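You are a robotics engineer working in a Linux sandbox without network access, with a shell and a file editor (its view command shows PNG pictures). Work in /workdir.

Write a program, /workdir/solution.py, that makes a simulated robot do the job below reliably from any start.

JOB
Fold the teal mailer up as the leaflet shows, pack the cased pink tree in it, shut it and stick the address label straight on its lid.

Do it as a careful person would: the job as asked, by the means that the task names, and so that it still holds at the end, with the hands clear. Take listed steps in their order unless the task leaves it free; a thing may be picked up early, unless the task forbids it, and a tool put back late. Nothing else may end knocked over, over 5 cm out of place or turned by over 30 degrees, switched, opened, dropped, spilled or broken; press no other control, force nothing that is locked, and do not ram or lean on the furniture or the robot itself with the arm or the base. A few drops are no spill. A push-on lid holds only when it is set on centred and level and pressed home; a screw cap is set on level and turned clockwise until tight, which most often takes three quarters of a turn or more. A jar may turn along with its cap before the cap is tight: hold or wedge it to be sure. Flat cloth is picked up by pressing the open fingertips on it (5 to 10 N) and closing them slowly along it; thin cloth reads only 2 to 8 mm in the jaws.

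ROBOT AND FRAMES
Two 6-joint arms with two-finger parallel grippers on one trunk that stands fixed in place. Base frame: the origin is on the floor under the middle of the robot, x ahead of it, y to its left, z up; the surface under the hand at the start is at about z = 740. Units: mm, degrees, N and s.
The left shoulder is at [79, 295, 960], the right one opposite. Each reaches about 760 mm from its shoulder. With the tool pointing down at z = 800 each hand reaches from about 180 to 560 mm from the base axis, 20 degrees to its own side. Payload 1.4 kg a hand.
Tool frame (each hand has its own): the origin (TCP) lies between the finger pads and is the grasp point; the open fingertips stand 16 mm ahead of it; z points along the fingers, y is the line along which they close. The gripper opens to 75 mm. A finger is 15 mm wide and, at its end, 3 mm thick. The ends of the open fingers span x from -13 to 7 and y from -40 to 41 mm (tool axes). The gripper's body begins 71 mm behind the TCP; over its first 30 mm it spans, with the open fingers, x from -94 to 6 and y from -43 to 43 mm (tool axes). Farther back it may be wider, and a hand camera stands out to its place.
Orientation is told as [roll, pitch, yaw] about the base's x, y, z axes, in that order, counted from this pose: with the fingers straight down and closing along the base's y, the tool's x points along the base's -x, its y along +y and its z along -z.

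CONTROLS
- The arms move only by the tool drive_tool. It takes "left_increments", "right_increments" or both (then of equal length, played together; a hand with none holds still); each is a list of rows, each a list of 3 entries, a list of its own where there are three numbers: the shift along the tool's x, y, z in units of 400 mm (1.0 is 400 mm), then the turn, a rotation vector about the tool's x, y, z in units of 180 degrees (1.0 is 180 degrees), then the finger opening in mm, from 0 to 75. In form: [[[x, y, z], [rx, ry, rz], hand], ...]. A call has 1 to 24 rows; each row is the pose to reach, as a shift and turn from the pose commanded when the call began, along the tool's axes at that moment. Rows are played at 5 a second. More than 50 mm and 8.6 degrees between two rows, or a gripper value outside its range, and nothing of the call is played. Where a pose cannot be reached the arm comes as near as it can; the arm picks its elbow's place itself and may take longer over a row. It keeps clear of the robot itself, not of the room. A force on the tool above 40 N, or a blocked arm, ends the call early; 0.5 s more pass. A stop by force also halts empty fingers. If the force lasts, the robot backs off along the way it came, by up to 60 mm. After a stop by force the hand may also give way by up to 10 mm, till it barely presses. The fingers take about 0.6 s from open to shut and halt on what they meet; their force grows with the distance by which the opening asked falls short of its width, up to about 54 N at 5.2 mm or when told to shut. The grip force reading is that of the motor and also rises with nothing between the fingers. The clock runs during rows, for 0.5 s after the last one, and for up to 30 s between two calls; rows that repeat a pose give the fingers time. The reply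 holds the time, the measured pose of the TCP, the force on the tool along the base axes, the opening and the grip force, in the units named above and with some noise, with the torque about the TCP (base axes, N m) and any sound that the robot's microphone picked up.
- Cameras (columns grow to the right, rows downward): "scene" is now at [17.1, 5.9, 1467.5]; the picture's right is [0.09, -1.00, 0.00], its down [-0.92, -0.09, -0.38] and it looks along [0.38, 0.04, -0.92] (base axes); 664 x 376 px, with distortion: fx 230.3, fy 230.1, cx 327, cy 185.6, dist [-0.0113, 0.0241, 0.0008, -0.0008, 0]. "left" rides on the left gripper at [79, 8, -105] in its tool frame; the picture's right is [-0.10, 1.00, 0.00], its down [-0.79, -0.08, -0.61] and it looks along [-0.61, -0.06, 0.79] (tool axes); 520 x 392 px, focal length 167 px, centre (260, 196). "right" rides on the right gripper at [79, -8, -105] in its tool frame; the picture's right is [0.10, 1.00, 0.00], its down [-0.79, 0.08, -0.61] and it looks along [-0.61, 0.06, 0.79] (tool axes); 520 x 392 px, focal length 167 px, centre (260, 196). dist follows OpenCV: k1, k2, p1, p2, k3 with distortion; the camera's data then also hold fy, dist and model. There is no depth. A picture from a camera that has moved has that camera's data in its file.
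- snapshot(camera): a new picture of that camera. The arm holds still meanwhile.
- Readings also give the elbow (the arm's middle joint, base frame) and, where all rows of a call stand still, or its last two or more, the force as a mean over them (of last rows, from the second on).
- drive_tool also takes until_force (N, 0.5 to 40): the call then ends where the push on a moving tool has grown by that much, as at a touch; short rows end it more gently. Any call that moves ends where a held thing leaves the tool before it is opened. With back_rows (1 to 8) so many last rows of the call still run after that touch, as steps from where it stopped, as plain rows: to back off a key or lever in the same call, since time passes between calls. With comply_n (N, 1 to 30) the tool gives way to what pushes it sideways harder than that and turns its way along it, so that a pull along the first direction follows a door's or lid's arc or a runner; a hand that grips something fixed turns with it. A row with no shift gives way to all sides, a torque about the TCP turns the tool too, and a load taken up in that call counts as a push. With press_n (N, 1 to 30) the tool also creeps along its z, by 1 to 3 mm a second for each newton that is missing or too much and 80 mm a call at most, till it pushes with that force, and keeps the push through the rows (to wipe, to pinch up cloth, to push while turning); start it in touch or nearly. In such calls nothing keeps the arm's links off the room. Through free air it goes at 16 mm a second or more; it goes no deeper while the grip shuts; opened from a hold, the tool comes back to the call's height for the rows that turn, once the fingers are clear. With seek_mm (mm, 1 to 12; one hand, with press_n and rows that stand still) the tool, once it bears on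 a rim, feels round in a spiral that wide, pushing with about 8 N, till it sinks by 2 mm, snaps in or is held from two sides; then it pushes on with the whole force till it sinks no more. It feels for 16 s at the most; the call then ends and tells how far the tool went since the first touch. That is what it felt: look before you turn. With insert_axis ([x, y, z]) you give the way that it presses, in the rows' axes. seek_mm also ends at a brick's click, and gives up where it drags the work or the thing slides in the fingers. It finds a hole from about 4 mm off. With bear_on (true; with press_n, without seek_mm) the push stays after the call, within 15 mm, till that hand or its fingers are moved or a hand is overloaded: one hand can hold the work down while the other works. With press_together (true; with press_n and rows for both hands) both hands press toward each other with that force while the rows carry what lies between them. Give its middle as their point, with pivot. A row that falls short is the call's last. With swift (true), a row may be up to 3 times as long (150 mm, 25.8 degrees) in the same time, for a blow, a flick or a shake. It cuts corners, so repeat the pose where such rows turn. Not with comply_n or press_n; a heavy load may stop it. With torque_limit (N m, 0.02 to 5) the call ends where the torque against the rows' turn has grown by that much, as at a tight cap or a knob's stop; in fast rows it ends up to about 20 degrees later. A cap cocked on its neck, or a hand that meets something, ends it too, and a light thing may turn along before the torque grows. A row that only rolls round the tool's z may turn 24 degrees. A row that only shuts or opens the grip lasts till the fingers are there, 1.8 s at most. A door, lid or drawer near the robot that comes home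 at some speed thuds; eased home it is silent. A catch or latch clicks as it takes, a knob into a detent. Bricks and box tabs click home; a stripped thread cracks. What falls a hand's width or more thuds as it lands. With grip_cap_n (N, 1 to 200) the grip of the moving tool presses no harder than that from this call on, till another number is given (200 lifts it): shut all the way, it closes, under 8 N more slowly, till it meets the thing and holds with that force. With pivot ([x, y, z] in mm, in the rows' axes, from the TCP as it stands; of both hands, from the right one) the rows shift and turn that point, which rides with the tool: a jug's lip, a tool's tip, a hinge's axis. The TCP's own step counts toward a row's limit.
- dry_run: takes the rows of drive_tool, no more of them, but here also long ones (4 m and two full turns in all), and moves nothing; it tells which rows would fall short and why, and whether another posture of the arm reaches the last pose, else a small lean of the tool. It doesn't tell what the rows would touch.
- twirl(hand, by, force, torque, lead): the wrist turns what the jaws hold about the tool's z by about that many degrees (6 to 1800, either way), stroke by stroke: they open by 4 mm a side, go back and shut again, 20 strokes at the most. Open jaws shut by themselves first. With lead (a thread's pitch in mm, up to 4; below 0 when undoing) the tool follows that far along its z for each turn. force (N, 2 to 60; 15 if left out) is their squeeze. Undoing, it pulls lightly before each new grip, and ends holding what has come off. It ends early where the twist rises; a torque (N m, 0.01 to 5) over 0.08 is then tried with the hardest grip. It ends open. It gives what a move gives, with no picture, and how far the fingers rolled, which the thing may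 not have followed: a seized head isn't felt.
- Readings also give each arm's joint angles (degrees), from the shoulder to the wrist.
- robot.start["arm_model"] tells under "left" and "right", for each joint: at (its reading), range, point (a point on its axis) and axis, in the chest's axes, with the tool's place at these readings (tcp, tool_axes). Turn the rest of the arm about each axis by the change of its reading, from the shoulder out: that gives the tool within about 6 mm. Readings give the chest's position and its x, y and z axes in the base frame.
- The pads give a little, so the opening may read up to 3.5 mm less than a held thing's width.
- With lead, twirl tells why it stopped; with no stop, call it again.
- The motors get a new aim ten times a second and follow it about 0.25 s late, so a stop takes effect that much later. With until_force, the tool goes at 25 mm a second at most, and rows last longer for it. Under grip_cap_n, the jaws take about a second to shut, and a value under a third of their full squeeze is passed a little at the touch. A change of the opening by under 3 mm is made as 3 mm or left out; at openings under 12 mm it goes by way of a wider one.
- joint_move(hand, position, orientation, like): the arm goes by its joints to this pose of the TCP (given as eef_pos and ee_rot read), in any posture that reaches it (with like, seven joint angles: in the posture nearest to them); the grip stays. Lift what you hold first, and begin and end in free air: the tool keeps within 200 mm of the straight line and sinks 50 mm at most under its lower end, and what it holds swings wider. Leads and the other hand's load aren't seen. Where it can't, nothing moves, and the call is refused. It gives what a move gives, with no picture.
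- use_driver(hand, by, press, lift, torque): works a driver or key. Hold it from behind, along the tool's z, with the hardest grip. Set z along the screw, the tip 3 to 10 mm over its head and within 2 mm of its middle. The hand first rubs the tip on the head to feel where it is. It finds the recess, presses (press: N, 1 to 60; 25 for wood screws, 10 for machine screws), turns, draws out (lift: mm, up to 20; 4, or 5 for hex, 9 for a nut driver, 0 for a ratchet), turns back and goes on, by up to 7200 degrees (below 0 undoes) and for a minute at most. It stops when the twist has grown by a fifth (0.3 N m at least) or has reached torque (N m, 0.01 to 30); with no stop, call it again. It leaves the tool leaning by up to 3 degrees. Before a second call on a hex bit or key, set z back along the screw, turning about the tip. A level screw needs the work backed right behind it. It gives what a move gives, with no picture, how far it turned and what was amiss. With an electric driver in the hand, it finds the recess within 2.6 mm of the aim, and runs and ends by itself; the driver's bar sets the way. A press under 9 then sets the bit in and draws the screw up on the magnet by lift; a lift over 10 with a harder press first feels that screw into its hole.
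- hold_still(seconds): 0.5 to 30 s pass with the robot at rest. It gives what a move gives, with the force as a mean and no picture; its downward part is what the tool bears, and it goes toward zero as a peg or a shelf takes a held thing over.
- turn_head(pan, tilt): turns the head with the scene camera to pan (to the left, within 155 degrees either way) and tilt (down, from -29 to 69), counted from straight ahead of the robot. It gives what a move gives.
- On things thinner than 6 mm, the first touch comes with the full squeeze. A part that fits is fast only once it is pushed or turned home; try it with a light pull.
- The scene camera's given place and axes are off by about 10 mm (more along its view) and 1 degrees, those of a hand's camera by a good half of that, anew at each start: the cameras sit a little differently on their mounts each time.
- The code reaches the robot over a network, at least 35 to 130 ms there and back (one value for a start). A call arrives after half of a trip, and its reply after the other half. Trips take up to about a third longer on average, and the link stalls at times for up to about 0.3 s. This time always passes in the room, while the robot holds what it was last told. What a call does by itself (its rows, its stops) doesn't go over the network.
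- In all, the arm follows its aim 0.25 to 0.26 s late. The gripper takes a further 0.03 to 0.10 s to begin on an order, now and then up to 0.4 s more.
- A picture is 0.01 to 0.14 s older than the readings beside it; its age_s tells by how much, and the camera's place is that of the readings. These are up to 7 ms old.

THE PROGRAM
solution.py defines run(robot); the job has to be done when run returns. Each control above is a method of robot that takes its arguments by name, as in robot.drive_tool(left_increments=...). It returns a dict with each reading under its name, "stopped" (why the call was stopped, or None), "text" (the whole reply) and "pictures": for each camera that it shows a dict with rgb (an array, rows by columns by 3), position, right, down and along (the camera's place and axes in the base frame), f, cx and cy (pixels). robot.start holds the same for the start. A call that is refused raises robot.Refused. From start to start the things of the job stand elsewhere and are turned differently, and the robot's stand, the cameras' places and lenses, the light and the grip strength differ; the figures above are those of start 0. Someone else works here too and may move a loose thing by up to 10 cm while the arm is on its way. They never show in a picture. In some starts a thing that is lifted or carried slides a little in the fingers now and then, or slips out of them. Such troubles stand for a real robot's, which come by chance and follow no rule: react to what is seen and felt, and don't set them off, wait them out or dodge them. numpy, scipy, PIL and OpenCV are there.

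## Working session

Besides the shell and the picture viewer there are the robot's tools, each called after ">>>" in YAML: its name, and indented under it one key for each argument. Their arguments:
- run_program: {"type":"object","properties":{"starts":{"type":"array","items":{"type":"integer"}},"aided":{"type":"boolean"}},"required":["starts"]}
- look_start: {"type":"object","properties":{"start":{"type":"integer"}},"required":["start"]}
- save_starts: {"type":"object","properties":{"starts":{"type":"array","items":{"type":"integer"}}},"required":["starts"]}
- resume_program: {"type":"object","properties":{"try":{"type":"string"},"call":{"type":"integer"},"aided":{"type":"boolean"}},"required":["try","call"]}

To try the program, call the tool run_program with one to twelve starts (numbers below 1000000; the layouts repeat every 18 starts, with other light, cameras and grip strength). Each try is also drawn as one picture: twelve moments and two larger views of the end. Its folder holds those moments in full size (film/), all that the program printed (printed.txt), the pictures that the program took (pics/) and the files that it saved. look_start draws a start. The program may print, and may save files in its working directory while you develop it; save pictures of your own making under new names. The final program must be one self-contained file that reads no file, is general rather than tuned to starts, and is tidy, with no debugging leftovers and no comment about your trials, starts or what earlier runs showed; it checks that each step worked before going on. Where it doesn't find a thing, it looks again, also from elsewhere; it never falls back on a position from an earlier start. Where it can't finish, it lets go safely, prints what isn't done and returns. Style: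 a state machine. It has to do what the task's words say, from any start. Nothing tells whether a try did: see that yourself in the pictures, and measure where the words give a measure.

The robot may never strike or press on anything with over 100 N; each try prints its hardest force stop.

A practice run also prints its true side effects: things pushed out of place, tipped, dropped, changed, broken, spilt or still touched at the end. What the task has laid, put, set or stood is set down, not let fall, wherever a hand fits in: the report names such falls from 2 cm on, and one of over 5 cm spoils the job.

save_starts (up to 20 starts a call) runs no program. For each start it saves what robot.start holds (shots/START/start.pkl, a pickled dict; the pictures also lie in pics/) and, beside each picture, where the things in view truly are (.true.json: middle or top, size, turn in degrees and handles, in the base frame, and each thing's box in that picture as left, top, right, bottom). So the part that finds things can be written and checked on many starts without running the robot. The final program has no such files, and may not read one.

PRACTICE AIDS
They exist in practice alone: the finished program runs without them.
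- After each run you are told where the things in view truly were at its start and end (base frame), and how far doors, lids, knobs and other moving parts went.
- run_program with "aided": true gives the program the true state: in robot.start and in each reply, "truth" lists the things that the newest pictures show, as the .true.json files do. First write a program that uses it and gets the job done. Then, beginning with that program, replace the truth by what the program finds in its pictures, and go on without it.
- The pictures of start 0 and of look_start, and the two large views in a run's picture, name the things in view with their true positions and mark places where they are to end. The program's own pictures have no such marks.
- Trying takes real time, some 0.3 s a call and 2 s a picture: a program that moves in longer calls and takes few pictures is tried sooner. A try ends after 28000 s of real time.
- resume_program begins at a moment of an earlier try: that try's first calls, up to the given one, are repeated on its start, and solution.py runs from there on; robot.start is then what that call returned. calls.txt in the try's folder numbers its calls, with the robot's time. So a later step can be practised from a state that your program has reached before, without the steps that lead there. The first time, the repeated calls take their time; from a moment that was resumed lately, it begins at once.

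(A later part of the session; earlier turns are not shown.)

```bash
cd /workdir; cat src/e_body.py
```

```text
from d_belief import *

# ---------------------------------------------------------------------------
# Moving the arms to true poses, and looking
# ---------------------------------------------------------------------------


class Trouble(Exception):
    """A step has not gone as it should."""


class Stroke:
    """Poses for a tool to pass, with its opening and the force that its point `at` exerts at each."""

    def __init__(self, poses, gap=None, force=(0, 0, 0), at=None):
        self.poses, self.at = np.reshape(poses, (-1, 4, 4)), at
        self.gaps = None if gap is None else np.broadcast_to(gap, len(self.poses))
        self.forces = np.broadcast_to(force, (len(self.poses), 3))


class Arm:
    def __init__(self, hand, start):
        self.hand, self.gap = hand, 75.0
        self.read(start)
        self.adopt()
        self.given_mount = inv(self.measured) @ View(start['pictures'][hand]).given
        self.mount = self.given_mount

    def read(self, reply):
        R = Rotation.from_euler('xyz', reply[f'{self.hand}_ee_rot'], degrees=True)
        self.measured = shift(reply[f'{self.hand}_eef_pos']) @ spin(R.as_rotvec(degrees=True)) @ DOWN
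        self.q = inverse(self.hand, self.measured)
        self.opening = reply[f'{self.hand}_finger_gap']

    def adopt(self):
        """Take the measured pose as the commanded one."""
        self.command, self.goal = self.measured, self.q
        self.force, self.contact, self.lead = np.zeros(3), TIP, np.zeros(6)

    @property
    def load(self):
        """Torques of the motors beyond the arm's weight."""
        return STIFFNESS * np.radians(inverse(self.hand, self.command) - self.q)

    def lead_rows(self, goals):
        """How far each joint's command has to be ahead of it, against friction."""
        leads = []
        for step in np.diff(np.vstack([self.goal, goals]), axis=0):
            moving = abs(step) > 0.02
            self.lead = np.where(moving, np.clip(self.lead + 2 * step, -FRICTION, FRICTION), self.lead)
            leads.append(self.lead)
        return np.array(leads)


def loaded(hand, q, contact, force):
    """The joint commands with which a point of the tool exerts a force while the arm stands at q."""
    torques = (levers(hand, q, apply(forward(hand, q), contact)) @ force[..., None])[..., 0]
    return q + torques * (FLEX + np.degrees(1 / STIFFNESS))


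def plate_distance(points):
    return (points @ PLATE[:, :3].T + PLATE[:, 3]).max(-1)


def row_count(A, B, pace, turn):
    return int(np.ceil(max(norm(B[:3, 3] - A[:3, 3]) / pace, norm(rotvec(inv(A) @ B)) / turn, 1e-6)))


class Body:
    """The robot together with what is believed about it and the mailer."""

    def __init__(self, robot):
        self.robot, self.belief, self.room = robot, Belief(), None
        self.arms = {hand: Arm(hand, robot.start) for hand in SIDE}
        self.random = np.random.default_rng(0)

    def call(self, control, **arguments):
        try:
            reply = getattr(self.robot, control)(**arguments)
        except self.robot.Refused as refusal:
            raise Trouble(f'{control} was refused: {refusal}')
        if 'time_s' in reply:
            for arm in self.arms.values():
                arm.read(reply)
        return reply

    def tool(self, hand):
        arm = self.arms[hand]
        return self.belief.tool(hand, arm.q, arm.load)

    def aim(self, hand):
        return self.belief.tool(hand, self.arms[hand].goal)

    def balls(self, hand):
        arm = self.arms[hand]
        return self.belief.balls(hand, arm.q, max(arm.opening, 0), arm.load)

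    def wait(self, seconds):
        for part in np.diff(np.linspace(0, seconds, int(np.ceil(seconds / 30)) + 1)):
            self.call('hold_still', seconds=float(part))

    def play(self, tracks, rest=0, **options):
        """Play rows of (joint goals, openings, forces) for one hand or both; returns the replies' text."""
        commands, gaps = {}, {}
        for hand, (goals, openings, forces) in tracks.items():
            arm = self.arms[hand]
            q = loaded(hand, goals, arm.contact, forces) + arm.lead_rows(goals)
            commands[hand] = np.concatenate([[arm.command], forward(hand, np.clip(q, Q_MIN + 1, Q_MAX - 1))])
            gaps[hand] = np.clip(openings, 0, 75)
            arm.goal, arm.gap, arm.force = goals[-1], gaps[hand][-1], forces[-1]
        rows = []
        for i in range(len(goals)):
            count = max(row_count(C[i], C[i + 1], 48, 8.4) for C in commands.values())
            rows += [{hand: (blend(C[i], C[i + 1], (k + 1) / count), gaps[hand][i]) for hand, C in commands.items()}
                     for k in range(count)]
        rows += rest * rows[-1:]
        text = ''
        for first in range(0, len(rows), 24):
            chunk = rows[first:first + 24]
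            for hand in tracks:
                steps = inv(self.arms[hand].command) @ np.array([row[hand][0] for row in chunk])
                options[f'{hand}_increments'] = [
                    [(step[:3, 3] / 400).tolist(), (rotvec(step) / 180).tolist(), float(row[hand][1])]
                    for step, row in zip(steps, chunk)]
            reply = self.call('drive_tool', **options)
            text += reply['text']
            if reply['stopped'] or 'out of reach' in reply['text']:
                for hand in tracks:
                    self.arms[hand].adopt()
                raise Trouble(f'a move ended early: {reply["stopped"] or "out of reach"}')
            for hand in tracks:
                self.arms[hand].command = chunk[-1][hand][0]
        return text

    def move(self, strokes, pace=20, turn=5, rest=0, **options):
        """Move the tools along straight lines through the poses of their strokes."""
        keys = {}
        for hand, stroke in strokes.items():
            arm = self.arms[hand]
            arm.contact = arm.contact if stroke.at is None else stroke.at
            gaps = np.full(len(stroke.poses), arm.gap) if stroke.gaps is None else stroke.gaps
            keys[hand] = (np.concatenate([[self.aim(hand)], stroke.poses]), np.r_[arm.gap, gaps],
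                          np.vstack([arm.force, stroke.forces]))
        parts = {hand: [] for hand in keys}
        for i in range(len(stroke.poses)):
            count = max(max(row_count(poses[i], poses[i + 1], pace, turn), int(norm(forces[i + 1] - forces[i]) / 5))
                        for poses, _, forces in keys.values())
            t = np.arange(1, count + 1) / count
            for hand, (poses, gaps, forces) in keys.items():
                goals = self.belief.joints(hand, blend(poses[i], poses[i + 1], t))
                if joint_margin(goals).min() < 0:
                    raise Trouble(f'the {hand} hand cannot follow its path')
                parts[hand].append((goals, gaps[i] + t * (gaps[i + 1] - gaps[i]),
                                    forces[i] + t[:, None] * (forces[i + 1] - forces[i])))
        return self.play({hand: [np.concatenate(p) for p in zip(*parts[hand])] for hand in parts}, rest, **options)

    def go(self, hand, poses, gap=None, force=(0, 0, 0), at=None, **options):
        return self.move({hand: Stroke(poses, gap, force, at)}, **options)

    def grip(self, hand, gap, rest=3, **options):
        arm = self.arms[hand]
        return self.play({hand: (arm.goal[None], np.array([gap]), arm.force[None])}, rest, **options)

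    def settle(self, hand, pose=None, within=0.8):
        """In free air, trim the command until the fingertips are where they should be."""
        arm = self.arms[hand]
        if pose is not None:
            self.go(hand, pose, rest=1)
        for _ in range(4):
            if norm(apply(arm.measured, TIP) - apply(forward(hand, arm.goal), TIP)) < within:
                return
            miss = arm.goal - arm.q
            arm.lead = np.clip(arm.lead + miss + 0.5 * FRICTION * np.sign(miss) * (abs(miss) > 0.08), -1.2, 1.2)
            self.grip(hand, arm.gap, rest=1)

    def distances(self, centres, others):
        """Distances of points from the room, the plate and the other arm's balls."""
        room = self.room.distance(centres) if self.room else centres[..., 2] - TABLE
        squares = norm(centres)[..., None] ** 2 + norm(others[0]) ** 2 - 2 * centres @ others[0].T
        return room, plate_distance(centres), (np.sqrt(np.maximum(squares, 0)) - others[1]).min(-1) - 10

    def clearance(self, hand, q, gap):
        """Distances of an arm at the readings q from the mailer, the room, the plate and the other arm."""
        centres, radii = self.belief.balls(hand, q, gap)
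        card = card_distance(self.belief.box @ folded(self.belief.folds), centres).min(0)
        return (np.stack([card, *self.distances(centres, self.balls(OTHER[hand]))], -2) - radii).min(-1)

    def travel(self, hand, pose, gap=None):
        """Take a hand through free air to a pose, by way of other poses where the direct way is too close."""
        arm = self.arms[hand]
        gap = arm.gap if gap is None else gap
        start, end = arm.goal, self.belief.joints(hand, pose)
        if joint_margin(end) < 0:
            raise Trouble(f'the {hand} hand cannot reach its place')
        if gap < arm.gap - 3:
            self.grip(hand, gap, rest=2)
        ends = np.minimum(self.clearance(hand, np.array([start, end]), arm.gap), 25)

        def line(corners):
            rows = [np.linspace(a, b, int(abs(b - a).max() / 2) + 2)[1:] for a, b in zip(corners, corners[1:])]
            return np.vstack(rows)

        def lack(q):
            tips = apply(forward(hand, np.vstack([start, q])), TIP)
            way = np.cumsum(norm(np.diff(tips, axis=0)))[:, None]
            needed = np.minimum(np.minimum(ends[0] + way / 8, ends[1] + (way[-1] - way) / 8) - 3, 22)
            return max((needed - self.clearance(hand, q, arm.gap)).max(), -joint_margin(q).min())

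        def lifted(M, height, lean):
            return self.belief.joints(hand, shift(0, 0, (1 - lean) * height) @ M @ shift(0, 0, -lean * height))

        ways = [[]] + [[lifted(self.aim(hand), height, lean), lifted(pose, height, lean)]
                       for height in (40, 90, 150, 220) for lean in (0, 0.5, 1)]
        best = (np.inf, None)
        for attempt in range(250):
            way = ways[attempt] if attempt < len(ways) else [
                lifted(shift(self.random.normal(0, 30, 3)) @ M, *self.random.uniform((20, 0), (200, 1)))
                for M in (self.aim(hand), pose)]
            if attempt >= len(ways) and attempt % 2:
                way.insert(1, np.mean(way, 0) + self.random.normal((0, -10, -10, 0, 0, 0), 18))
            q = line([start, *way, end])
            best = min(best, (lack(q), q), key=lambda b: b[0])
            if best[0] <= 0:
                break
        if best[0] > 12:
            raise Trouble(f'no free way for the {hand} hand')
        q = best[1]
        tools = forward(hand, np.vstack([start, q]))
        effort = np.cumsum(np.maximum(norm(np.diff(tools[:, :3, 3], axis=0)) / 36,
                                      norm(rotvec(inv(tools[:-1]) @ tools[1:])) / 8))
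        marks = np.linspace(0, effort[-1], int(effort[-1]) + 2)[1:]
        q = vec(*[np.interp(marks, np.r_[0, effort], column) for column in np.vstack([start, q]).T])
        self.play({hand: (q, np.full(len(q), arm.gap), np.zeros((len(q), 3)))}, rest=1)
        if gap != arm.gap:
            self.grip(hand, gap, rest=2)

    def snapshot(self, camera):
        return View(self.call('snapshot', camera=camera)['pictures'][camera])

    def camera(self, name, view, x=None):
        """The true pose of the camera that took a picture just now."""
        if name == 'scene':
            return self.belief.scene(view.given, x)
        arm = self.arms[name]
        return self.belief.tool(name, inverse(name, view.given @ inv(arm.given_mount)), arm.load, x) @ arm.mount

    def fit(self, name, view):
        parts = [self.balls(hand) for hand in SIDE]
        riding = np.concatenate([np.full(len(radii), hand == name) for hand, (_, radii) in zip(SIDE, parts)])
        noise = np.repeat((0.3, 0.03) if name == 'scene' else (0.7, 0.15), 3)
        return self.belief.fit(view, lambda x: self.camera(name, view, x),
                               [np.concatenate(p) for p in zip(*parts)], riding, noise)

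    def look(self, name, view=None):
        """Learn from a picture if the mailer fits it; a poor fit is tried again from other first guesses."""
        view, belief = view or self.snapshot(name), self.belief
        prior, best = belief.x, None
        loose = np.r_[belief.BOX, belief.FOLDS]
        for attempt in range(7):
            belief.x = prior.copy()
            if attempt:
                belief.x[loose] += self.random.multivariate_normal(0 * loose, 2 * belief.P[np.ix_(loose, loose)])
            for _ in range(3):
                fit = self.fit(name, view)
                fit.start, step = belief.x, fit.gain @ fit.change
                if abs(step).max() < 3:
                    break
                belief.x = belief.x + step
            if best is None or fit.share * fit.agrees.sum() > 1.1 * best.share * best.agrees.sum():
                best = fit
            if best.share > 0.75:
                break
        best.good = best.share > 0.5 and best.agrees.sum() > 30
        belief.x = best.start if best.good else prior
        if best.good:
            belief.accept(best)
        return best
```

```bash
cd /workdir; cat src/f_plan.py src/g_paths.py
```

```text
from e_body import *

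# ---------------------------------------------------------------------------
# Choosing how a hand is turned. Paths are written for the left hand in the mailer's
# frame; for the right hand they are mirrored.
# ---------------------------------------------------------------------------

MIRROR = {'left': np.eye(4), 'right': np.diag([1.0, -1.0, 1.0, 1.0])}
SAME_SIDE = {'left': np.arange(len(PANELS)),
             'right': np.array([INDEX[' '.join(OTHER.get(word, word) for word in p.name.split())] for p in PANELS])}
FINGER_DEPTH = np.tile(16 - FINGER_BALLS[:, 2], 2)
ROOM_NEEDED = np.r_[np.interp(FINGER_DEPTH, (3, 11, 22, 68), (-3, -1.5, 0, 4)), np.full(len(BODY_BALLS), 6),
                    np.full(sum(map(len, ARM_BALLS)), 12)]
TIP_CORNERS = np.array([(x, y, 16.0) for x in (-8, 6) for y in (-1.7, 1.7)])
TURNS = np.array([posed((0, 0, 0), yaw, pitch, roll, at=np.zeros(3))
                  for yaw in range(-180, 180, 15) for pitch in range(-60, 61, 10) for roll in range(-60, 61, 10)
                  if np.hypot(pitch, roll) < 66])


def pressing(newtons):
    return np.array([0.0, 0.0, -newtons])


def creased(folds, **angles):
    folds = folds.copy()
    for name, angle in angles.items():
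        folds[INDEX[name.replace('_', ' ')]] = angle
    return folds


def frame_of(name, folds):
    return folded(folds)[INDEX[name]]


def poking(point, direction, turns=TURNS):
    """Poses of a shut hand, turned every way, whose foremost corner touches a point."""
    corners = carry(turns, TIP_CORNERS)
    depth = corners @ direction
    weight = np.exp(depth - depth.max(-1, keepdims=True))
    middle = (corners * weight[..., None]).sum(-2) / weight.sum(-1, keepdims=True)
    return shift(point - middle - (depth.max(-1) - middle @ direction)[..., None] * direction) @ turns


class Path:
    """Stages of a move, each with the poses that the tool could take, its opening and the crease angles.
    The fingers may touch the panels named. A free path may change from one way to another."""

    def __init__(self, stages, touching=(), free=False, bias=0.0, contact=TIP, press=0):
        poses, gaps, folds = zip(*stages)
        self.poses = np.array(np.broadcast_arrays(*poses)).reshape(len(stages), -1, 4, 4)
        self.gaps, self.folds = np.array(gaps, float), np.array(folds)
        self.touching, self.free, self.bias = [INDEX[name] for name in touching], free, bias
        self.contact, self.press = contact, press


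class Plan:
    """The best way along a path for a hand and a pose of the mailer; its slack is below 0 where it is too tight."""

    def __init__(self, body, hand, path, box, others, passing=()):
        self.hand, self.path, self.belief = hand, path, body.belief
        boxes = np.broadcast_to(box, (len(path.poses), 4, 4))
        q = body.belief.joints(hand, boxes[:, None] @ MIRROR[hand] @ path.poses @ MIRROR[hand])
        slack = joint_margin(q) - 4
        cost = np.full(slack.shape, 1e6) - 1e3 * np.minimum(slack, 0)
        for i, (box, gap, folds) in enumerate(zip(boxes, path.gaps, path.folds)):
            ways = np.flatnonzero((slack[i] if path.free else slack.min(0)) > -2)
            if not len(ways):
                self.slack, self.cost = min(slack.max(1).min(), -2), 1e6
                return
            centres, radii = body.belief.balls(hand, q[i, ways], gap)
            card = card_distance(box @ folded(folds[SAME_SIDE[hand]]), centres)
            card[SAME_SIDE[hand][path.touching], :, :FINGERS] = 99
            for state in passing:
                card = np.minimum(card, card_distance(box @ folded(state), centres))
            other = others[i] if isinstance(others, list) else others
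            spare = np.stack([card.min(0), *body.distances(centres, other)], -2) - radii - ROOM_NEEDED
            margin = slack[i, ways]
            if path.press:
                command = loaded(hand, q[i, ways], TIP, pressing(path.press))
                margin = np.minimum(margin, joint_margin(command) - 3)
                sunk = plate_distance(arm_balls(hand, command, gap)[0]) - radii - 6
                spare[:, 2] = np.minimum(spare[:, 2], sunk)
            slack[i, ways] = np.minimum(spare.min((1, 2)), margin)
            cost[i, ways] = (np.exp(-np.maximum(spare, -30) / 3).sum((1, 2)) + np.exp(-margin / 3)
                             + 3 * np.exp(-margin / 8) + np.exp(-np.maximum(spare[:, 2:].min((1, 2)), 0) / 15))
        cost += path.bias
        self.ways = self.smoothest(cost) if path.free else np.full(len(cost), cost.sum(0).argmin())
        stages = np.arange(len(cost))
        self.local, self.q = path.poses[stages, self.ways], q[stages, self.ways]
        self.contact = apply(MIRROR[hand], np.broadcast_to(path.contact, (cost.shape[1], 3))[self.ways[-1]])
        self.slack, self.cost = slack[stages, self.ways].min(), cost[stages, self.ways].mean()

    def smoothest(self, cost):
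        """The cheapest sequence of ways that turns little from stage to stage."""
        kept = np.argsort(cost, 1)[:, :500]
        turns = [self.path.poses[i, ways, :3, :3].reshape(-1, 9) for i, ways in enumerate(kept)]
        total, back = cost[0, kept[0]], []
        for i in range(1, len(cost)):
            angle = np.degrees(np.arccos(np.clip((turns[i] @ turns[i - 1].T - 1) / 2, -1, 1)))
            sums = total + (angle / 12) ** 2 + 1e3 * (angle > 27)
            back.append(sums.argmin(1))
            total = sums.min(1) + cost[i, kept[i]]
        choice = [total.argmin()]
        for link in back[::-1]:
            choice.append(link[choice[-1]])
        return kept[np.arange(len(cost)), choice[::-1]]

    @property
    def poses(self):
        """The poses in the room, for the place where the mailer is now believed to be."""
        return self.belief.box @ MIRROR[self.hand] @ self.local @ MIRROR[self.hand]

    def balls(self):
        """The arm's balls at each stage."""
        return [self.belief.balls(self.hand, q, gap) for q, gap in zip(self.q, self.path.gaps)]
from f_plan import *

# ---------------------------------------------------------------------------
# The paths that fold the mailer
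# ---------------------------------------------------------------------------

OVERBEND = 138.0   # card keeps about six tenths of a bend, so a wall bent this far stands nearly upright


def finger_corner(side, gap):
    return HEEL + (0, side * 0.52 * gap, 0)


def choices(*options):
    return [grid.ravel() for grid in np.meshgrid(*options)]


def pinch_path(folds, point, yaw, inner, span, crease, touching, pitches, top=55):
    """One finger presses on `point`, the other takes an edge `span` away; the hand rolls over and the
    edge rises with it. `inner` is the side of the tool that the pressing finger is on."""
    def stage(roll, height, gap):
        place = shift(np.add(point, (0, 0, height + 2.5 * sind(roll))))
        pose = place @ posed(apply(spin(0, 0, yaw), (0, -6 * inner * (roll > 0), 0)), yaw, np.array(pitches),
                             -inner * roll, finger_corner(inner, gap))
        return pose, gap, creased(folds, **{crease: max(roll, folds[INDEX[crease.replace('_', ' ')]])})

    wide, tight = (span + 6.5) / 1.04, (span - 6) / 1.04
    return Path([stage(-3, 40, wide), stage(-3, 6, wide), stage(-3, 0, wide)]
                + [stage(roll, 0, tight) for roll in np.linspace(5, top, 5)], touching, contact=finger_corner(inner, tight), press=14)


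def front_pinch(folds):
    along, pitch = choices((-40, 45), (-5, -15, -25, -35))
    return pinch_path(folds, vec(-54, along, CARD), -90, 1, 62.6, 'front',
                      ('bottom', 'front', 'left front ear', 'right front ear'), pitch)


def back_pinch(folds):
    return pinch_path(folds, (53, 99, CARD), -90, -1, 60.5, 'back',
                      ('left outer', 'bottom', 'back', 'left back ear', 'left wing'), (-15, -25, -35))


def side_pinch(folds):
    return pinch_path(folds, (-10, 147, CARD), 0, -1, 61.5, 'left_inner', ('left outer', 'left top', 'left inner'),
                      (-5, -15, -25, -35), 45)


def front_roll(folds):
    """The hand takes the raised front wall and turns with it."""
    def stage(angle, depth, gap, wall):
        hold = posed(vec(-59 - depth, along, CARD / 2), -90, pitch, 90)
        return frame_of('front', creased(folds, front=angle)) @ hold, gap, creased(folds, front=wall)

    along, pitch = choices((-50, -25, 25, 50), (-5, -15, -25, -35, -45))
    rest = folds[INDEX['front']]
    first = max(rest, 50)
    return Path([stage(first, 75, 56, rest), stage(first, 36, 56, rest)]
                + [stage(a, 36, 3, a) for a in np.linspace(first, OVERBEND, 8)]
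                + [stage(a, 36, 3, a) for a in np.linspace(OVERBEND, 86, 5)[1:]] + [stage(86, 80, 30, 84)],
                ('front', 'left front ear', 'right front ear'))


def back_roll(folds, last=OVERBEND):
    """The hand takes a wing and carries the lid round the back wall's crease, so that the lid stays straight."""
    pitch, bend = choices((-25, -35, -45, -55, -65, -75), (0, 10, 20))

    def stage(angle, back_off, gap):
        state = creased(folds, back=angle)
        wing = nudge(vec(0, 0, 0, bend * np.clip((90 - angle) / 60, 0, 1), 0, 0), (0, 76.5, CARD / 2))
        hold = posed((186, 100, CARD / 2), -90, pitch, -90) @ shift(0, 0, -back_off)
        return frame_of('lid', state) @ wing @ hold, gap, state

    rest = folds[INDEX['back']]
    crease = apply(inv(stage(90, 0, 3)[0]), (59, 85, 59))
    return Path([stage(rest, 50, 36), stage(rest, 0, 36)]
                + [stage(a, 0, 3) for a in np.linspace(rest, last, 12)]
                + [stage(a, 0, 3) for a in np.linspace(last, 0.62 * last, 6)[1:]] + [stage(0.62 * last, 50, 36)],
                ('left wing', 'lid', 'tuck'), bias=bend / 10, contact=crease)


def ear_poke(folds, wall):
    """A fingertip pushes an ear round its crease."""
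    name = f'left {wall} ear'

    def stage(angle, away):
        state = creased(folds, **{name: angle})
        M = frame_of(name, state)
        return poking(apply(M, (81 if wall == 'back' else -81, 124, -away)), M[:3, 2]), 0, state

    rest = folds[INDEX[name]]
    return Path([stage(rest, 14)] + [stage(a, 0) for a in np.linspace(rest, OVERBEND, 8)], free=True)


def side_roll(folds):
    """A finger sweeps the side up and over the ears; then the hand straddles the double wall."""
    def stage(outer, top, inner, reach, lean, gap, away=0):
        state = creased(folds, left_outer=outer, left_top=top, left_inner=inner)
        point = apply(frame_of('left inner', state), (-8, 153 + reach, -away))
        return posed(point, 0, np.array([-10, -20, -30, -40]), -lean, finger_corner(-1, gap)), gap, state

    rest = folds[[INDEX['left outer'], INDEX['left top'], INDEX['left inner']]]
    return Path([stage(*rest, 80, 45, 0, 2), stage(*rest, 62, 50, 0, 12), stage(*rest, 44, 52, 0, 8),
                 stage(10, 5, 30, 42, 52, 0, 2), stage(25, 8, 32, 38, 45, 0, 2), stage(45, 12, 34, 35, 35, 0, 2),
                 stage(65, 18, 36, 33, 22, 0, 2), stage(82, 25, 40, 32, 15, 30, 2), stage(89, 40, 50, 32, 15, 50),
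                 stage(89, 55, 60, 32, 15, 44), stage(89, 70, 72, 32, 8, 33), stage(89, 85, 83, 36, 0, 22),
                 stage(90, 90, 90, 38, 0, 10)],
                ('left outer', 'left top', 'left inner', 'left front ear', 'left back ear'))


def hold_path(folds, points, touching, press=15, lean=52, count=1):
    """The shut fingers come down on one of the points and stay there for `count` stages."""
    turns = TURNS[TURNS[:, 2, 2] < -cosd(lean)]
    poses = np.concatenate([poking(np.array(point), np.array([0, 0, -1.0]), turns) for point in points])
    return Path([(shift(0, 0, 12) @ poses, 0, folds)] + count * [(poses, 0, folds)], touching, press=press)
```

```bash
cd /workdir; cat src/h_hands.py; cat dev/ex.py dev/x4.py dev/h.py dev/m.sh
```

```text
from g_paths import *

# ---------------------------------------------------------------------------
# Single actions of the hands
# ---------------------------------------------------------------------------

NOBODY = (np.array([[0, 0, 1e4]]), np.zeros(1))
FOLLOWED = 0.8   # share of a dragging fingertip's way that the card follows


def rest_angle(bend):
    """Where a crease comes to rest after a bend."""
    return max(0.64 * (bend - 10), 0)


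class Hands(Body):
    def folds(self, hand):
        """The crease angles, with the hand's own side named left."""
        return self.belief.folds[SAME_SIDE[hand]]

    def park(self, hand):
        self.travel(hand, posed((300, 430 * SIDE[hand], 1020), 25 * SIDE[hand], -20))

    def approach(self, plan):
        """Go to the first pose of a plan, and look from there to place the hand exactly."""
        self.travel(plan.hand, plan.poses[0], plan.path.gaps[0])
        self.look(plan.hand)
        self.arms[plan.hand].contact = plan.contact
        self.settle(plan.hand, plan.poses[0])

    def follow(self, plan, first, last, gap=None, **options):
        gap = plan.path.gaps[first:last] if gap is None else gap
        return self.go(plan.hand, plan.poses[first:last], gap, **options)

    def bear(self, hand, newtons):
        self.go(hand, self.aim(hand), force=pressing(newtons), rest=1)

    def withdraw(self, hand, distance=30):
        self.go(hand, self.aim(hand) @ shift(0, 0, -distance))

    def hold(self, plan):
        self.approach(plan)
        self.follow(plan, 1, 2, pace=8)
        self.bear(plan.hand, plan.path.press)

    def lag(self, hand, direction):
        """How far the tool trails its aim along a direction, and the push that would make up for it."""
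        arm = self.arms[hand]
        lag = (apply(self.aim(hand), arm.contact) - apply(self.tool(hand), arm.contact)) @ direction
        lever = levers(hand, arm.q, apply(arm.measured, arm.contact)) @ direction
        return lag, lag / (1e3 * lever ** 2 @ (1 / STIFFNESS + np.radians(FLEX)))

    def strive(self, hand, poses, gaps, pushes, limit=8.0):
        """Follow poses against about these forces along the way; push more or less as the tool trails or leads.
        Returns how far it trails at the end."""
        arm, extra = self.arms[hand], 0.0
        ways = unit(np.diff(apply(np.concatenate([[self.aim(hand)], poses]), arm.contact), axis=0))
        steps = list(zip(poses, np.broadcast_to(gaps, len(poses)), np.broadcast_to(pushes, len(poses)), ways))
        for i, (pose, gap, push, way) in enumerate(steps + 3 * steps[-1:]):
            self.go(hand, pose, gap, np.clip(push + extra, -1, limit) * way, pace=10, turn=4, rest=1)
            lag, missing = self.lag(hand, way)
            extra = np.clip(extra + 0.8 * missing, -1 - push, limit - push)
            if i >= len(steps) - 1 and lag < 1.2:
                break
        return lag

    def drag(self, plans, boxes):
        """Slide the mailer through these poses under a fingertip of each hand. The tips slip a little,
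        so each part of the way begins with a look."""
        for plan in plans:
            self.hold(plan)
        for i, box in enumerate([*boxes, boxes[-1], boxes[-1]]):
            start, strokes = self.belief.box, {}
            miss = spot(inv(start) @ box)
            if i >= len(boxes) and norm(miss * (1, 1, 2.5)) < 7:
                break
            tips = np.array([apply(self.tool(plan.hand), TIP) for plan in plans])
            for plan, tip, way in zip(plans, tips, (carry(box @ inv(start), tips) - tips) / FOLLOWED):
                pose = shift(way) @ nudge(vec(0, 0, 0, 0, 0, miss[2]), apply(self.aim(plan.hand), TIP))
                force = plan.path.press * (0.5 * way / max(norm(way), 8) - (0, 0, 1))
                strokes[plan.hand] = Stroke([self.aim(plan.hand), pose @ self.aim(plan.hand)], force=force)
            self.move(strokes, pace=10, turn=3, rest=1)
            moved = tips + FOLLOWED * (np.array([apply(self.tool(plan.hand), TIP) for plan in plans]) - tips)
            turn = wrap(atand(*(moved[1] - moved[0])[1::-1]) - atand(*(tips[1] - tips[0])[1::-1]))
            self.belief.expect_box(shift(moved.mean(0)) @ spin(0, 0, turn) @ shift(-tips.mean(0)) @ start, 4, 2.5)
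            if not any(self.look(camera).good for camera in ('scene', *SIDE)):
                break
        for plan in plans:
            self.let_go(plan.hand)
        self.belief.expect_box(None, 2, 1)

    def let_go(self, hand, height=15):
        """Take the push off a fingertip where it is, and lift it."""
        here = self.tool(hand)
        self.go(hand, [here, shift(0, 0, height) @ here], rest=1)

    def pinch(self, plan):
        """Crease a flat panel, so that its edge stands off the table; tells if the edge followed."""
        hand, arm = plan.hand, self.arms[plan.hand]
        self.approach(plan)
        self.settle(hand, plan.poses[1])
        self.follow(plan, 2, 3)
        self.bear(hand, plan.path.press)
        self.grip(hand, 0, rest=5, grip_cap_n=9)
        self.follow(plan, 3, 5, gap=0, force=pressing(plan.path.press), turn=1.5, rest=2)
        self.follow(plan, 5, None, gap=0, force=pressing(plan.path.press), turn=3, rest=8)
        held = arm.opening > plan.path.gaps[-1] - 10
        here = self.tool(hand)
        self.go(hand, shift(0, 0, 12) @ here, gap=75, pace=4, grip_cap_n=200)
        self.withdraw(hand, 20)
        return held

    def roll(self, plan, lever=None):
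        """Take a panel between the fingers, bend it over, bring it back to its rest and let go."""
        hand, gaps = plan.hand, plan.path.gaps
        top = np.ptp(plan.path.folds, axis=0).argmax()
        top = plan.path.folds[:, top].argmax() + 1
        self.approach(plan)
        self.follow(plan, 1, 2, pace=10, rest=1)
        self.grip(hand, 0, rest=5, grip_cap_n=40)
        if not 1 < self.arms[hand].opening < 6:
            raise Trouble('the fingers have missed the card')
        if lever:
            angles = plan.path.folds[3:top, INDEX['back']]
            self.strive(hand, plan.poses[3:top], 0, 200 * (angles / 140) ** 0.7 / lever)
        else:
            self.follow(plan, 2, top, gap=0, force=pressing(2), pace=15, turn=4)
        self.wait(10)
        self.follow(plan, top, -1, gap=0, pace=15, turn=4)
        self.grip(hand, gaps[-1], grip_cap_n=200)
        self.follow(plan, -1, None)
from h import *
from g_paths import *
BN=['fing']*FINGERS+['body']*16+['motor']+['wrist']*3+['brack']*4+['cam']+['upper']*5+['fore']*5+['link']*3
def why(b,hand,p,box,others,ways=None,passing=()):
    q=b.belief.joints(hand,box@MIRROR[hand]@p.poses@MIRROR[hand])
    for w in ([None] if p.free else range(q.shape[1]) if ways is None else ways):
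        out=[]
        for i in range(len(q)):
            qq=q[i,ways[i] if p.free else w]; m=np.minimum(qq-Q_MIN,Q_MAX-qq); m[2]=min(m[2],(qq[2]-FOREARM_RISE-12)/2)
            c,r=b.belief.balls(hand,qq,p.gaps[i]); card=card_distance(box@folded(p.folds[i][SAME_SIDE[hand]]),c); card[SAME_SIDE[hand][p.touching],:FINGERS]=99
            for st in passing: card=np.minimum(card,card_distance(box@folded(st),c))
            sp=np.stack([card.min(0),*b.distances(c,others)])-r-ROOM_NEEDED; k,j=np.unravel_index(sp.argmin(),sp.shape)
            if m.min()<4: out.append(f'{i}:J{m.argmin()+1}={qq[m.argmin()]:.0f}')
            elif sp.min()<0: out.append(f"{i}:{BN[j]}-{[short(PANELS[card[:,j].argmin()].name),'room','plate','other'][k]}{sp.min():.0f}")
        print('  way',w,*out)
def ypr(M):
    R=(M@DOWN)[...,:3,:3]; return Rotation.from_matrix(R).as_euler('ZXY',degrees=True)[...,[0,2,1]]
def wrench(b,h,point):
    "force and moment that the tool exerts at a point, from the joints' deflection"
    a=b.arms[h]; L=levers(h,a.q,apply(forward(h,a.q),point)); L2=[levers(h,a.q,apply(forward(h,a.q),point)+1000*e)-L for e in np.eye(3)]
    ax=np.stack([L2[1][:,2],L2[2][:,0],L2[0][:,1]],1)
    return np.linalg.solve(np.c_[L,ax],a.load)
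def st(b,h,tag='',at=None):
    at=b.arms[h].contact if at is None else at; I=inv(b.belief.box); M=I@b.tool(h); A=I@b.aim(h); w=wrench(b,h,at); R=I[:3,:3]
    print(b.robot.n,tag,h[0],apply(M,at),'err',apply(M,at)-apply(A,at),rotvec(M@inv(A)),'F',R@w[:3],'M',(R@w[3:]*100).round(),'gap',b.arms[h].opening,b.robot.last[h+'_grasp_force'])
def plan(b,h,p,box=None,others=None,passing=()):
    box=b.belief.box if box is None else box; others=others or b.balls(OTHER[h])
    pl=Plan(b,h,p,box,others,passing); print('plan',h,f'slack {pl.slack:.1f} cost {pl.cost:.1f}',ypr(pl.local[[1,-1]]).round().tolist() if pl.cost<1e6 else '')
    if pl.slack<0 and np.ndim(box)==2: why(b,h,p,box,others,(pl.ways if p.free else pl.ways[:1]) if pl.cost<1e6 else [0],passing)
    return pl
from h_hands import *
def drag(b,W):
    S=spot(b.belief.box); t=np.linspace(0,1,2+int(norm((np.array(W)-S)*(1,1,2.2))/35))[:,None]; B=on_table(*(S+t*(np.array(W)-S)).T); BB=np.r_[B[:1],B]
    P=[]; o=NOBODY
    for h in SIDE:
        P.append(plan(b,h,hold_path(b.folds(h),[(0,115,CARD)],('left outer','left top'),7,35,len(B)),BB,o)); o=P[0].balls()
    b.drag(P,B[1:]); snap(b,'dragged')
    for h in SIDE: b.park(h)
    b.look('scene'); tr(b)
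def holder(b,h,p,pts=((-20,115,CARD),(20,115,CARD),(0,135,CARD)),touch=('left outer','left top')):
    o=OTHER[h]; pl=plan(b,h,p,others=NOBODY)
    balls=tuple(np.concatenate(x) for x in zip(*pl.balls()[::2]))
    return pl,plan(b,o,hold_path(b.folds(o),pts,touch),others=balls,passing=[f[SAME_SIDE[h]] for f in p.folds[1::2]])
_lag=Hands.lag
def lag(s,h,d):
    r=_lag(s,h,d)
    if VERB[0]>1 and not getattr(s.robot.r,'mock',0) is True: s.snapshot('scene'); tr(s,f'lag {r[0]:.1f} push {norm(s.arms[h].force):.1f}')
    return r
Hands.lag=lag
def after(b,h,slide=3,**folds):
    for n,(a,s) in folds.items(): b.belief.expect_fold(n.replace('_',' '),a,s)
    b.belief.expect_box(None,slide,slide*.6)
    for k in h.split(): b.park(k)
    b.look('scene'); tr(b)
from ex import *
def run(robot):
    b=upgrade(load(robot,'031',78),Hands); VERB[0]=1; B=b.belief
    h='left'; drag(b,(400,-70,0)); drag(b,(402,-70,30)); mark(b); VERB[0]=0
    print(b.pinch(plan(b,h,front_pinch(b.folds(h))))); after(b,h,4,front=(28,8)); mark(b)
    b.roll(plan(b,h,front_roll(b.folds(h)))); after(b,h,6,front=(80,6)); mark(b)
    print(b.pinch(plan(b,h,back_pinch(b.folds(h))))); after(b,h,4,back=(25,8),left_back_ear=(8,8),lid=(0,2)); mark(b)
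"development harness: logging, checkpoints, truth"
import sys,pickle,os,time,glob,copy; sys.path[:0]=['/workdir/src','/workdir/dev']
from e_body import *
import e_body
np.set_printoptions(precision=1,suppress=True,linewidth=220)
class Logged:
    def __init__(s,robot,n=0): s.r=robot; s.n=n; s.start=robot.start; s.Refused=robot.Refused; s.truth={}; s.last=robot.start; s.note(robot.start); s.t0=time.time(); s.fresh=[]
    def note(s,r):
        s.fresh=[t['name'] for t in r.get('truth',[])]
        for t in r.get('truth',[]): s.truth[t['name']]=t
    def __getattr__(s,k):
        f=getattr(s.r,k)
        def g(**a):
            s.n+=1; r=f(**a); s.note(r)
            if 'time_s' in r: s.last=r
            for l in r['text'].split('\n'):
                if any(w in l for w in('reach','sound','heard','click','thud')): print('  !!',s.n,l[:200])
            if r.get('stopped'): print('  STOP',s.n,r['stopped'])
            return r
        return g
def short(n): return n.replace('teal mailer ','').replace('left ','L').replace('right ','R').replace(' wall','').replace('wall ','').replace(' flap','').replace('lid wing','wing').replace('front ear','fear').replace('back ear','bear')
def tr(b,tag=''):
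    R=b.robot; T=R.truth; B=b.belief
    est={short(p.name):a for p,a in zip(PANELS,B.folds)}
    s=' '.join(f"{short(n)} {t['now']:.0f}/{est[short(n)]:.0f}" for n,t in T.items() if 'now' in t and short(n) in est and n in R.fresh and max(abs(t['now']),abs(est[short(n)]))>1.5)
    m=T.get('teal mailer') if 'teal mailer' in R.fresh else None
    print(R.n,tag,'|',s,'|',(f"box {m['centre']} {wrap(m['yaw']+90):.0f} tilt {m['tilt']}" if m else ''),'est',spot(B.box))
def tip(b,h,tag='',at=TIP):
    M=inv(b.belief.box)@b.tool(h); A=inv(b.belief.box)@b.aim(h); r=b.robot.last
    print(b.robot.n,tag,h[0],'tip',apply(M,at),'err',apply(M,at)-apply(A,at),'F',np.array(r.get(h+'_mean force',r[h+'_ft_force'])),'gap',r[h+'_finger_gap'],r[h+'_grasp_force'])
def draw(view,fit,z=1):
    im=cv2.resize(view.rgb[...,::-1].clip(0,255).astype(np.uint8),None,fx=z,fy=z,interpolation=cv2.INTER_CUBIC)
    if fit.rims:
        for u,g in zip(fit.rims.pixels,fit.agrees): cv2.circle(im,tuple(int(v) for v in (u+.5)*z),1 if z>1 else 0,(0,255,255) if g else (0,0,255),-1)
    return im
_look=Body.look
def look(s,name,view=None):
    R=s.robot
    if not isinstance(R,Logged): return _look(s,name,view)
    view=view or s.snapshot(name)
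    if getattr(R.r,'mock',0) is True: return NoFit()
    s.robot=None; pickle.dump((s,name,view,R.truth,R.fresh),open(f'fit{R.n:03d}.pkl','wb')); s.robot=R
    f=_look(s,name,view)
    cv2.imwrite(f'fit{R.n:03d}_{name}.jpg',draw(view,f,2))
    if VERB[0] or f.share<.6: print('   fit',R.n,name,f'{f.share:.2f}',f.agrees.sum())
    if VERB[0]: tr(s)
    return f
VERB=[1]
Body.look=look
def mark(b,tag=''):
    R=b.robot; b.robot=None; pickle.dump(b,open(f'ck{R.n}.pkl','wb')); b.robot=R; print('## mark',R.n,tag,f"t={R.last.get('time_s',0):.0f} real={time.time()-R.t0:.0f}")
def load(robot,run,n):
    f=glob.glob(f'/workdir/runs/{run}*/ck{n}.pkl')+glob.glob(f'/workdir/runs/{run}*/fit{n:03d}.pkl'); b=pickle.load(open(f[0],'rb'))
    if isinstance(b,tuple): b=b[0]
    b.robot=Logged(robot,n); return b
Arm.contact=TIP
class Refused(Exception): pass
class Mock:
    "perfectly tracking robot without pictures"
    Refused=Refused; mock=True
    def __init__(s): s.start=pickle.load(open('/workdir/shots/8/start.pkl','rb')); s.t=0; s.rows=[]; s.b=None; s.cmd={h:Arm(h,s.start).command for h in SIDE}; s.gap={h:75 for h in SIDE}
    def reply(s):
        r={'time_s':s.t,'stopped':None,'text':''}
        for h in SIDE:
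            M=s.cmd[h]
            if s.b and norm(s.b.arms[h].force)>0: M=forward(h,s.b.arms[h].goal)
            r.update({h+'_eef_pos':M[:3,3],h+'_ee_rot':Rotation.from_matrix((M@DOWN)[:3,:3]).as_euler('xyz',degrees=True),h+'_finger_gap':max(s.gap[h],2.2),h+'_ft_force':[0,0,0],h+'_grasp_force':0})
        return r
    def hold_still(s,seconds): s.t+=seconds; return s.reply()
    def turn_head(s,**k): return s.reply()
    def snapshot(s,camera):
        p=dict(s.start['pictures'][camera])
        if camera in SIDE:
            C=s.cmd[camera]@Arm(camera,s.start).given_mount; p.update(position=C[:3,3],right=C[:3,0],down=C[:3,1],along=C[:3,2])
        return {'pictures':{camera:p},'text':''}
    def drive_tool(s,**k):
        for h in SIDE:
            R=k.get(h+'_increments')
            if not R: continue
            assert len(R)<=24
            M=np.array([s.cmd[h]@shift(np.array(r[0])*400)@spin(np.array(r[1])*180) for r in R]); q=inverse(h,M)
            c,rad=arm_balls(h,q,np.array([r[2] for r in R])); d=((c@PLATE[:,:3].T+PLATE[:,3]).max(-1)-rad).min()
            if s.b:
                cl=s.b.clearance(h,s.b.arms[h].goal,R[-1][2])
                if cl[1]<-2 or cl[3]<-8: print('  MOCK clear',h,cl)
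            if joint_margin(q).min()<1.5 or d<3: print('  MOCK limit',h,joint_margin(q).min().round(1),'plate',d.round(1),q[joint_margin(q).argmin()])
            s.cmd[h]=M[-1]; s.gap[h]=R[-1][2]
        s.t+=.2*len(R or k.get('left_increments'))+.5; return s.reply()
class NoFit:
    share=1.;good=True;agrees=np.ones(99,bool);rims=None;change=np.zeros(23);gain=np.zeros((59,23));prior=spread=np.eye(23)
    def support(s,n): return 50,50
_load=load
def load(robot,run,n):
    b=_load(robot,run,n)
    if getattr(robot,'mock',0) is True: robot.b=b; robot.cmd={h:b.arms[h].command for h in SIDE}
    return b
def sol(mod): open('/workdir/solution.py','w').write(f"import sys; sys.path.insert(0,'/workdir/dev')\nfrom {mod} import run\n")
def upgrade(b,cls): b.__class__=cls; return b
def snap(b,tag=''): b.snapshot('scene'); tr(b,tag)
#!/bin/bash
# run a module on the mock robot and make it the program
mkdir -p /tmp/mock; cd /tmp/mock; python3 -c "
import sys; sys.path.insert(0,'/workdir/dev')
import h,$1
h.sol('$1'); $1.run(h.Mock()); print('mock ok')" 2>&1 | ${2:-grep -v -E "tip|est"} | tail -${3:-15}
```

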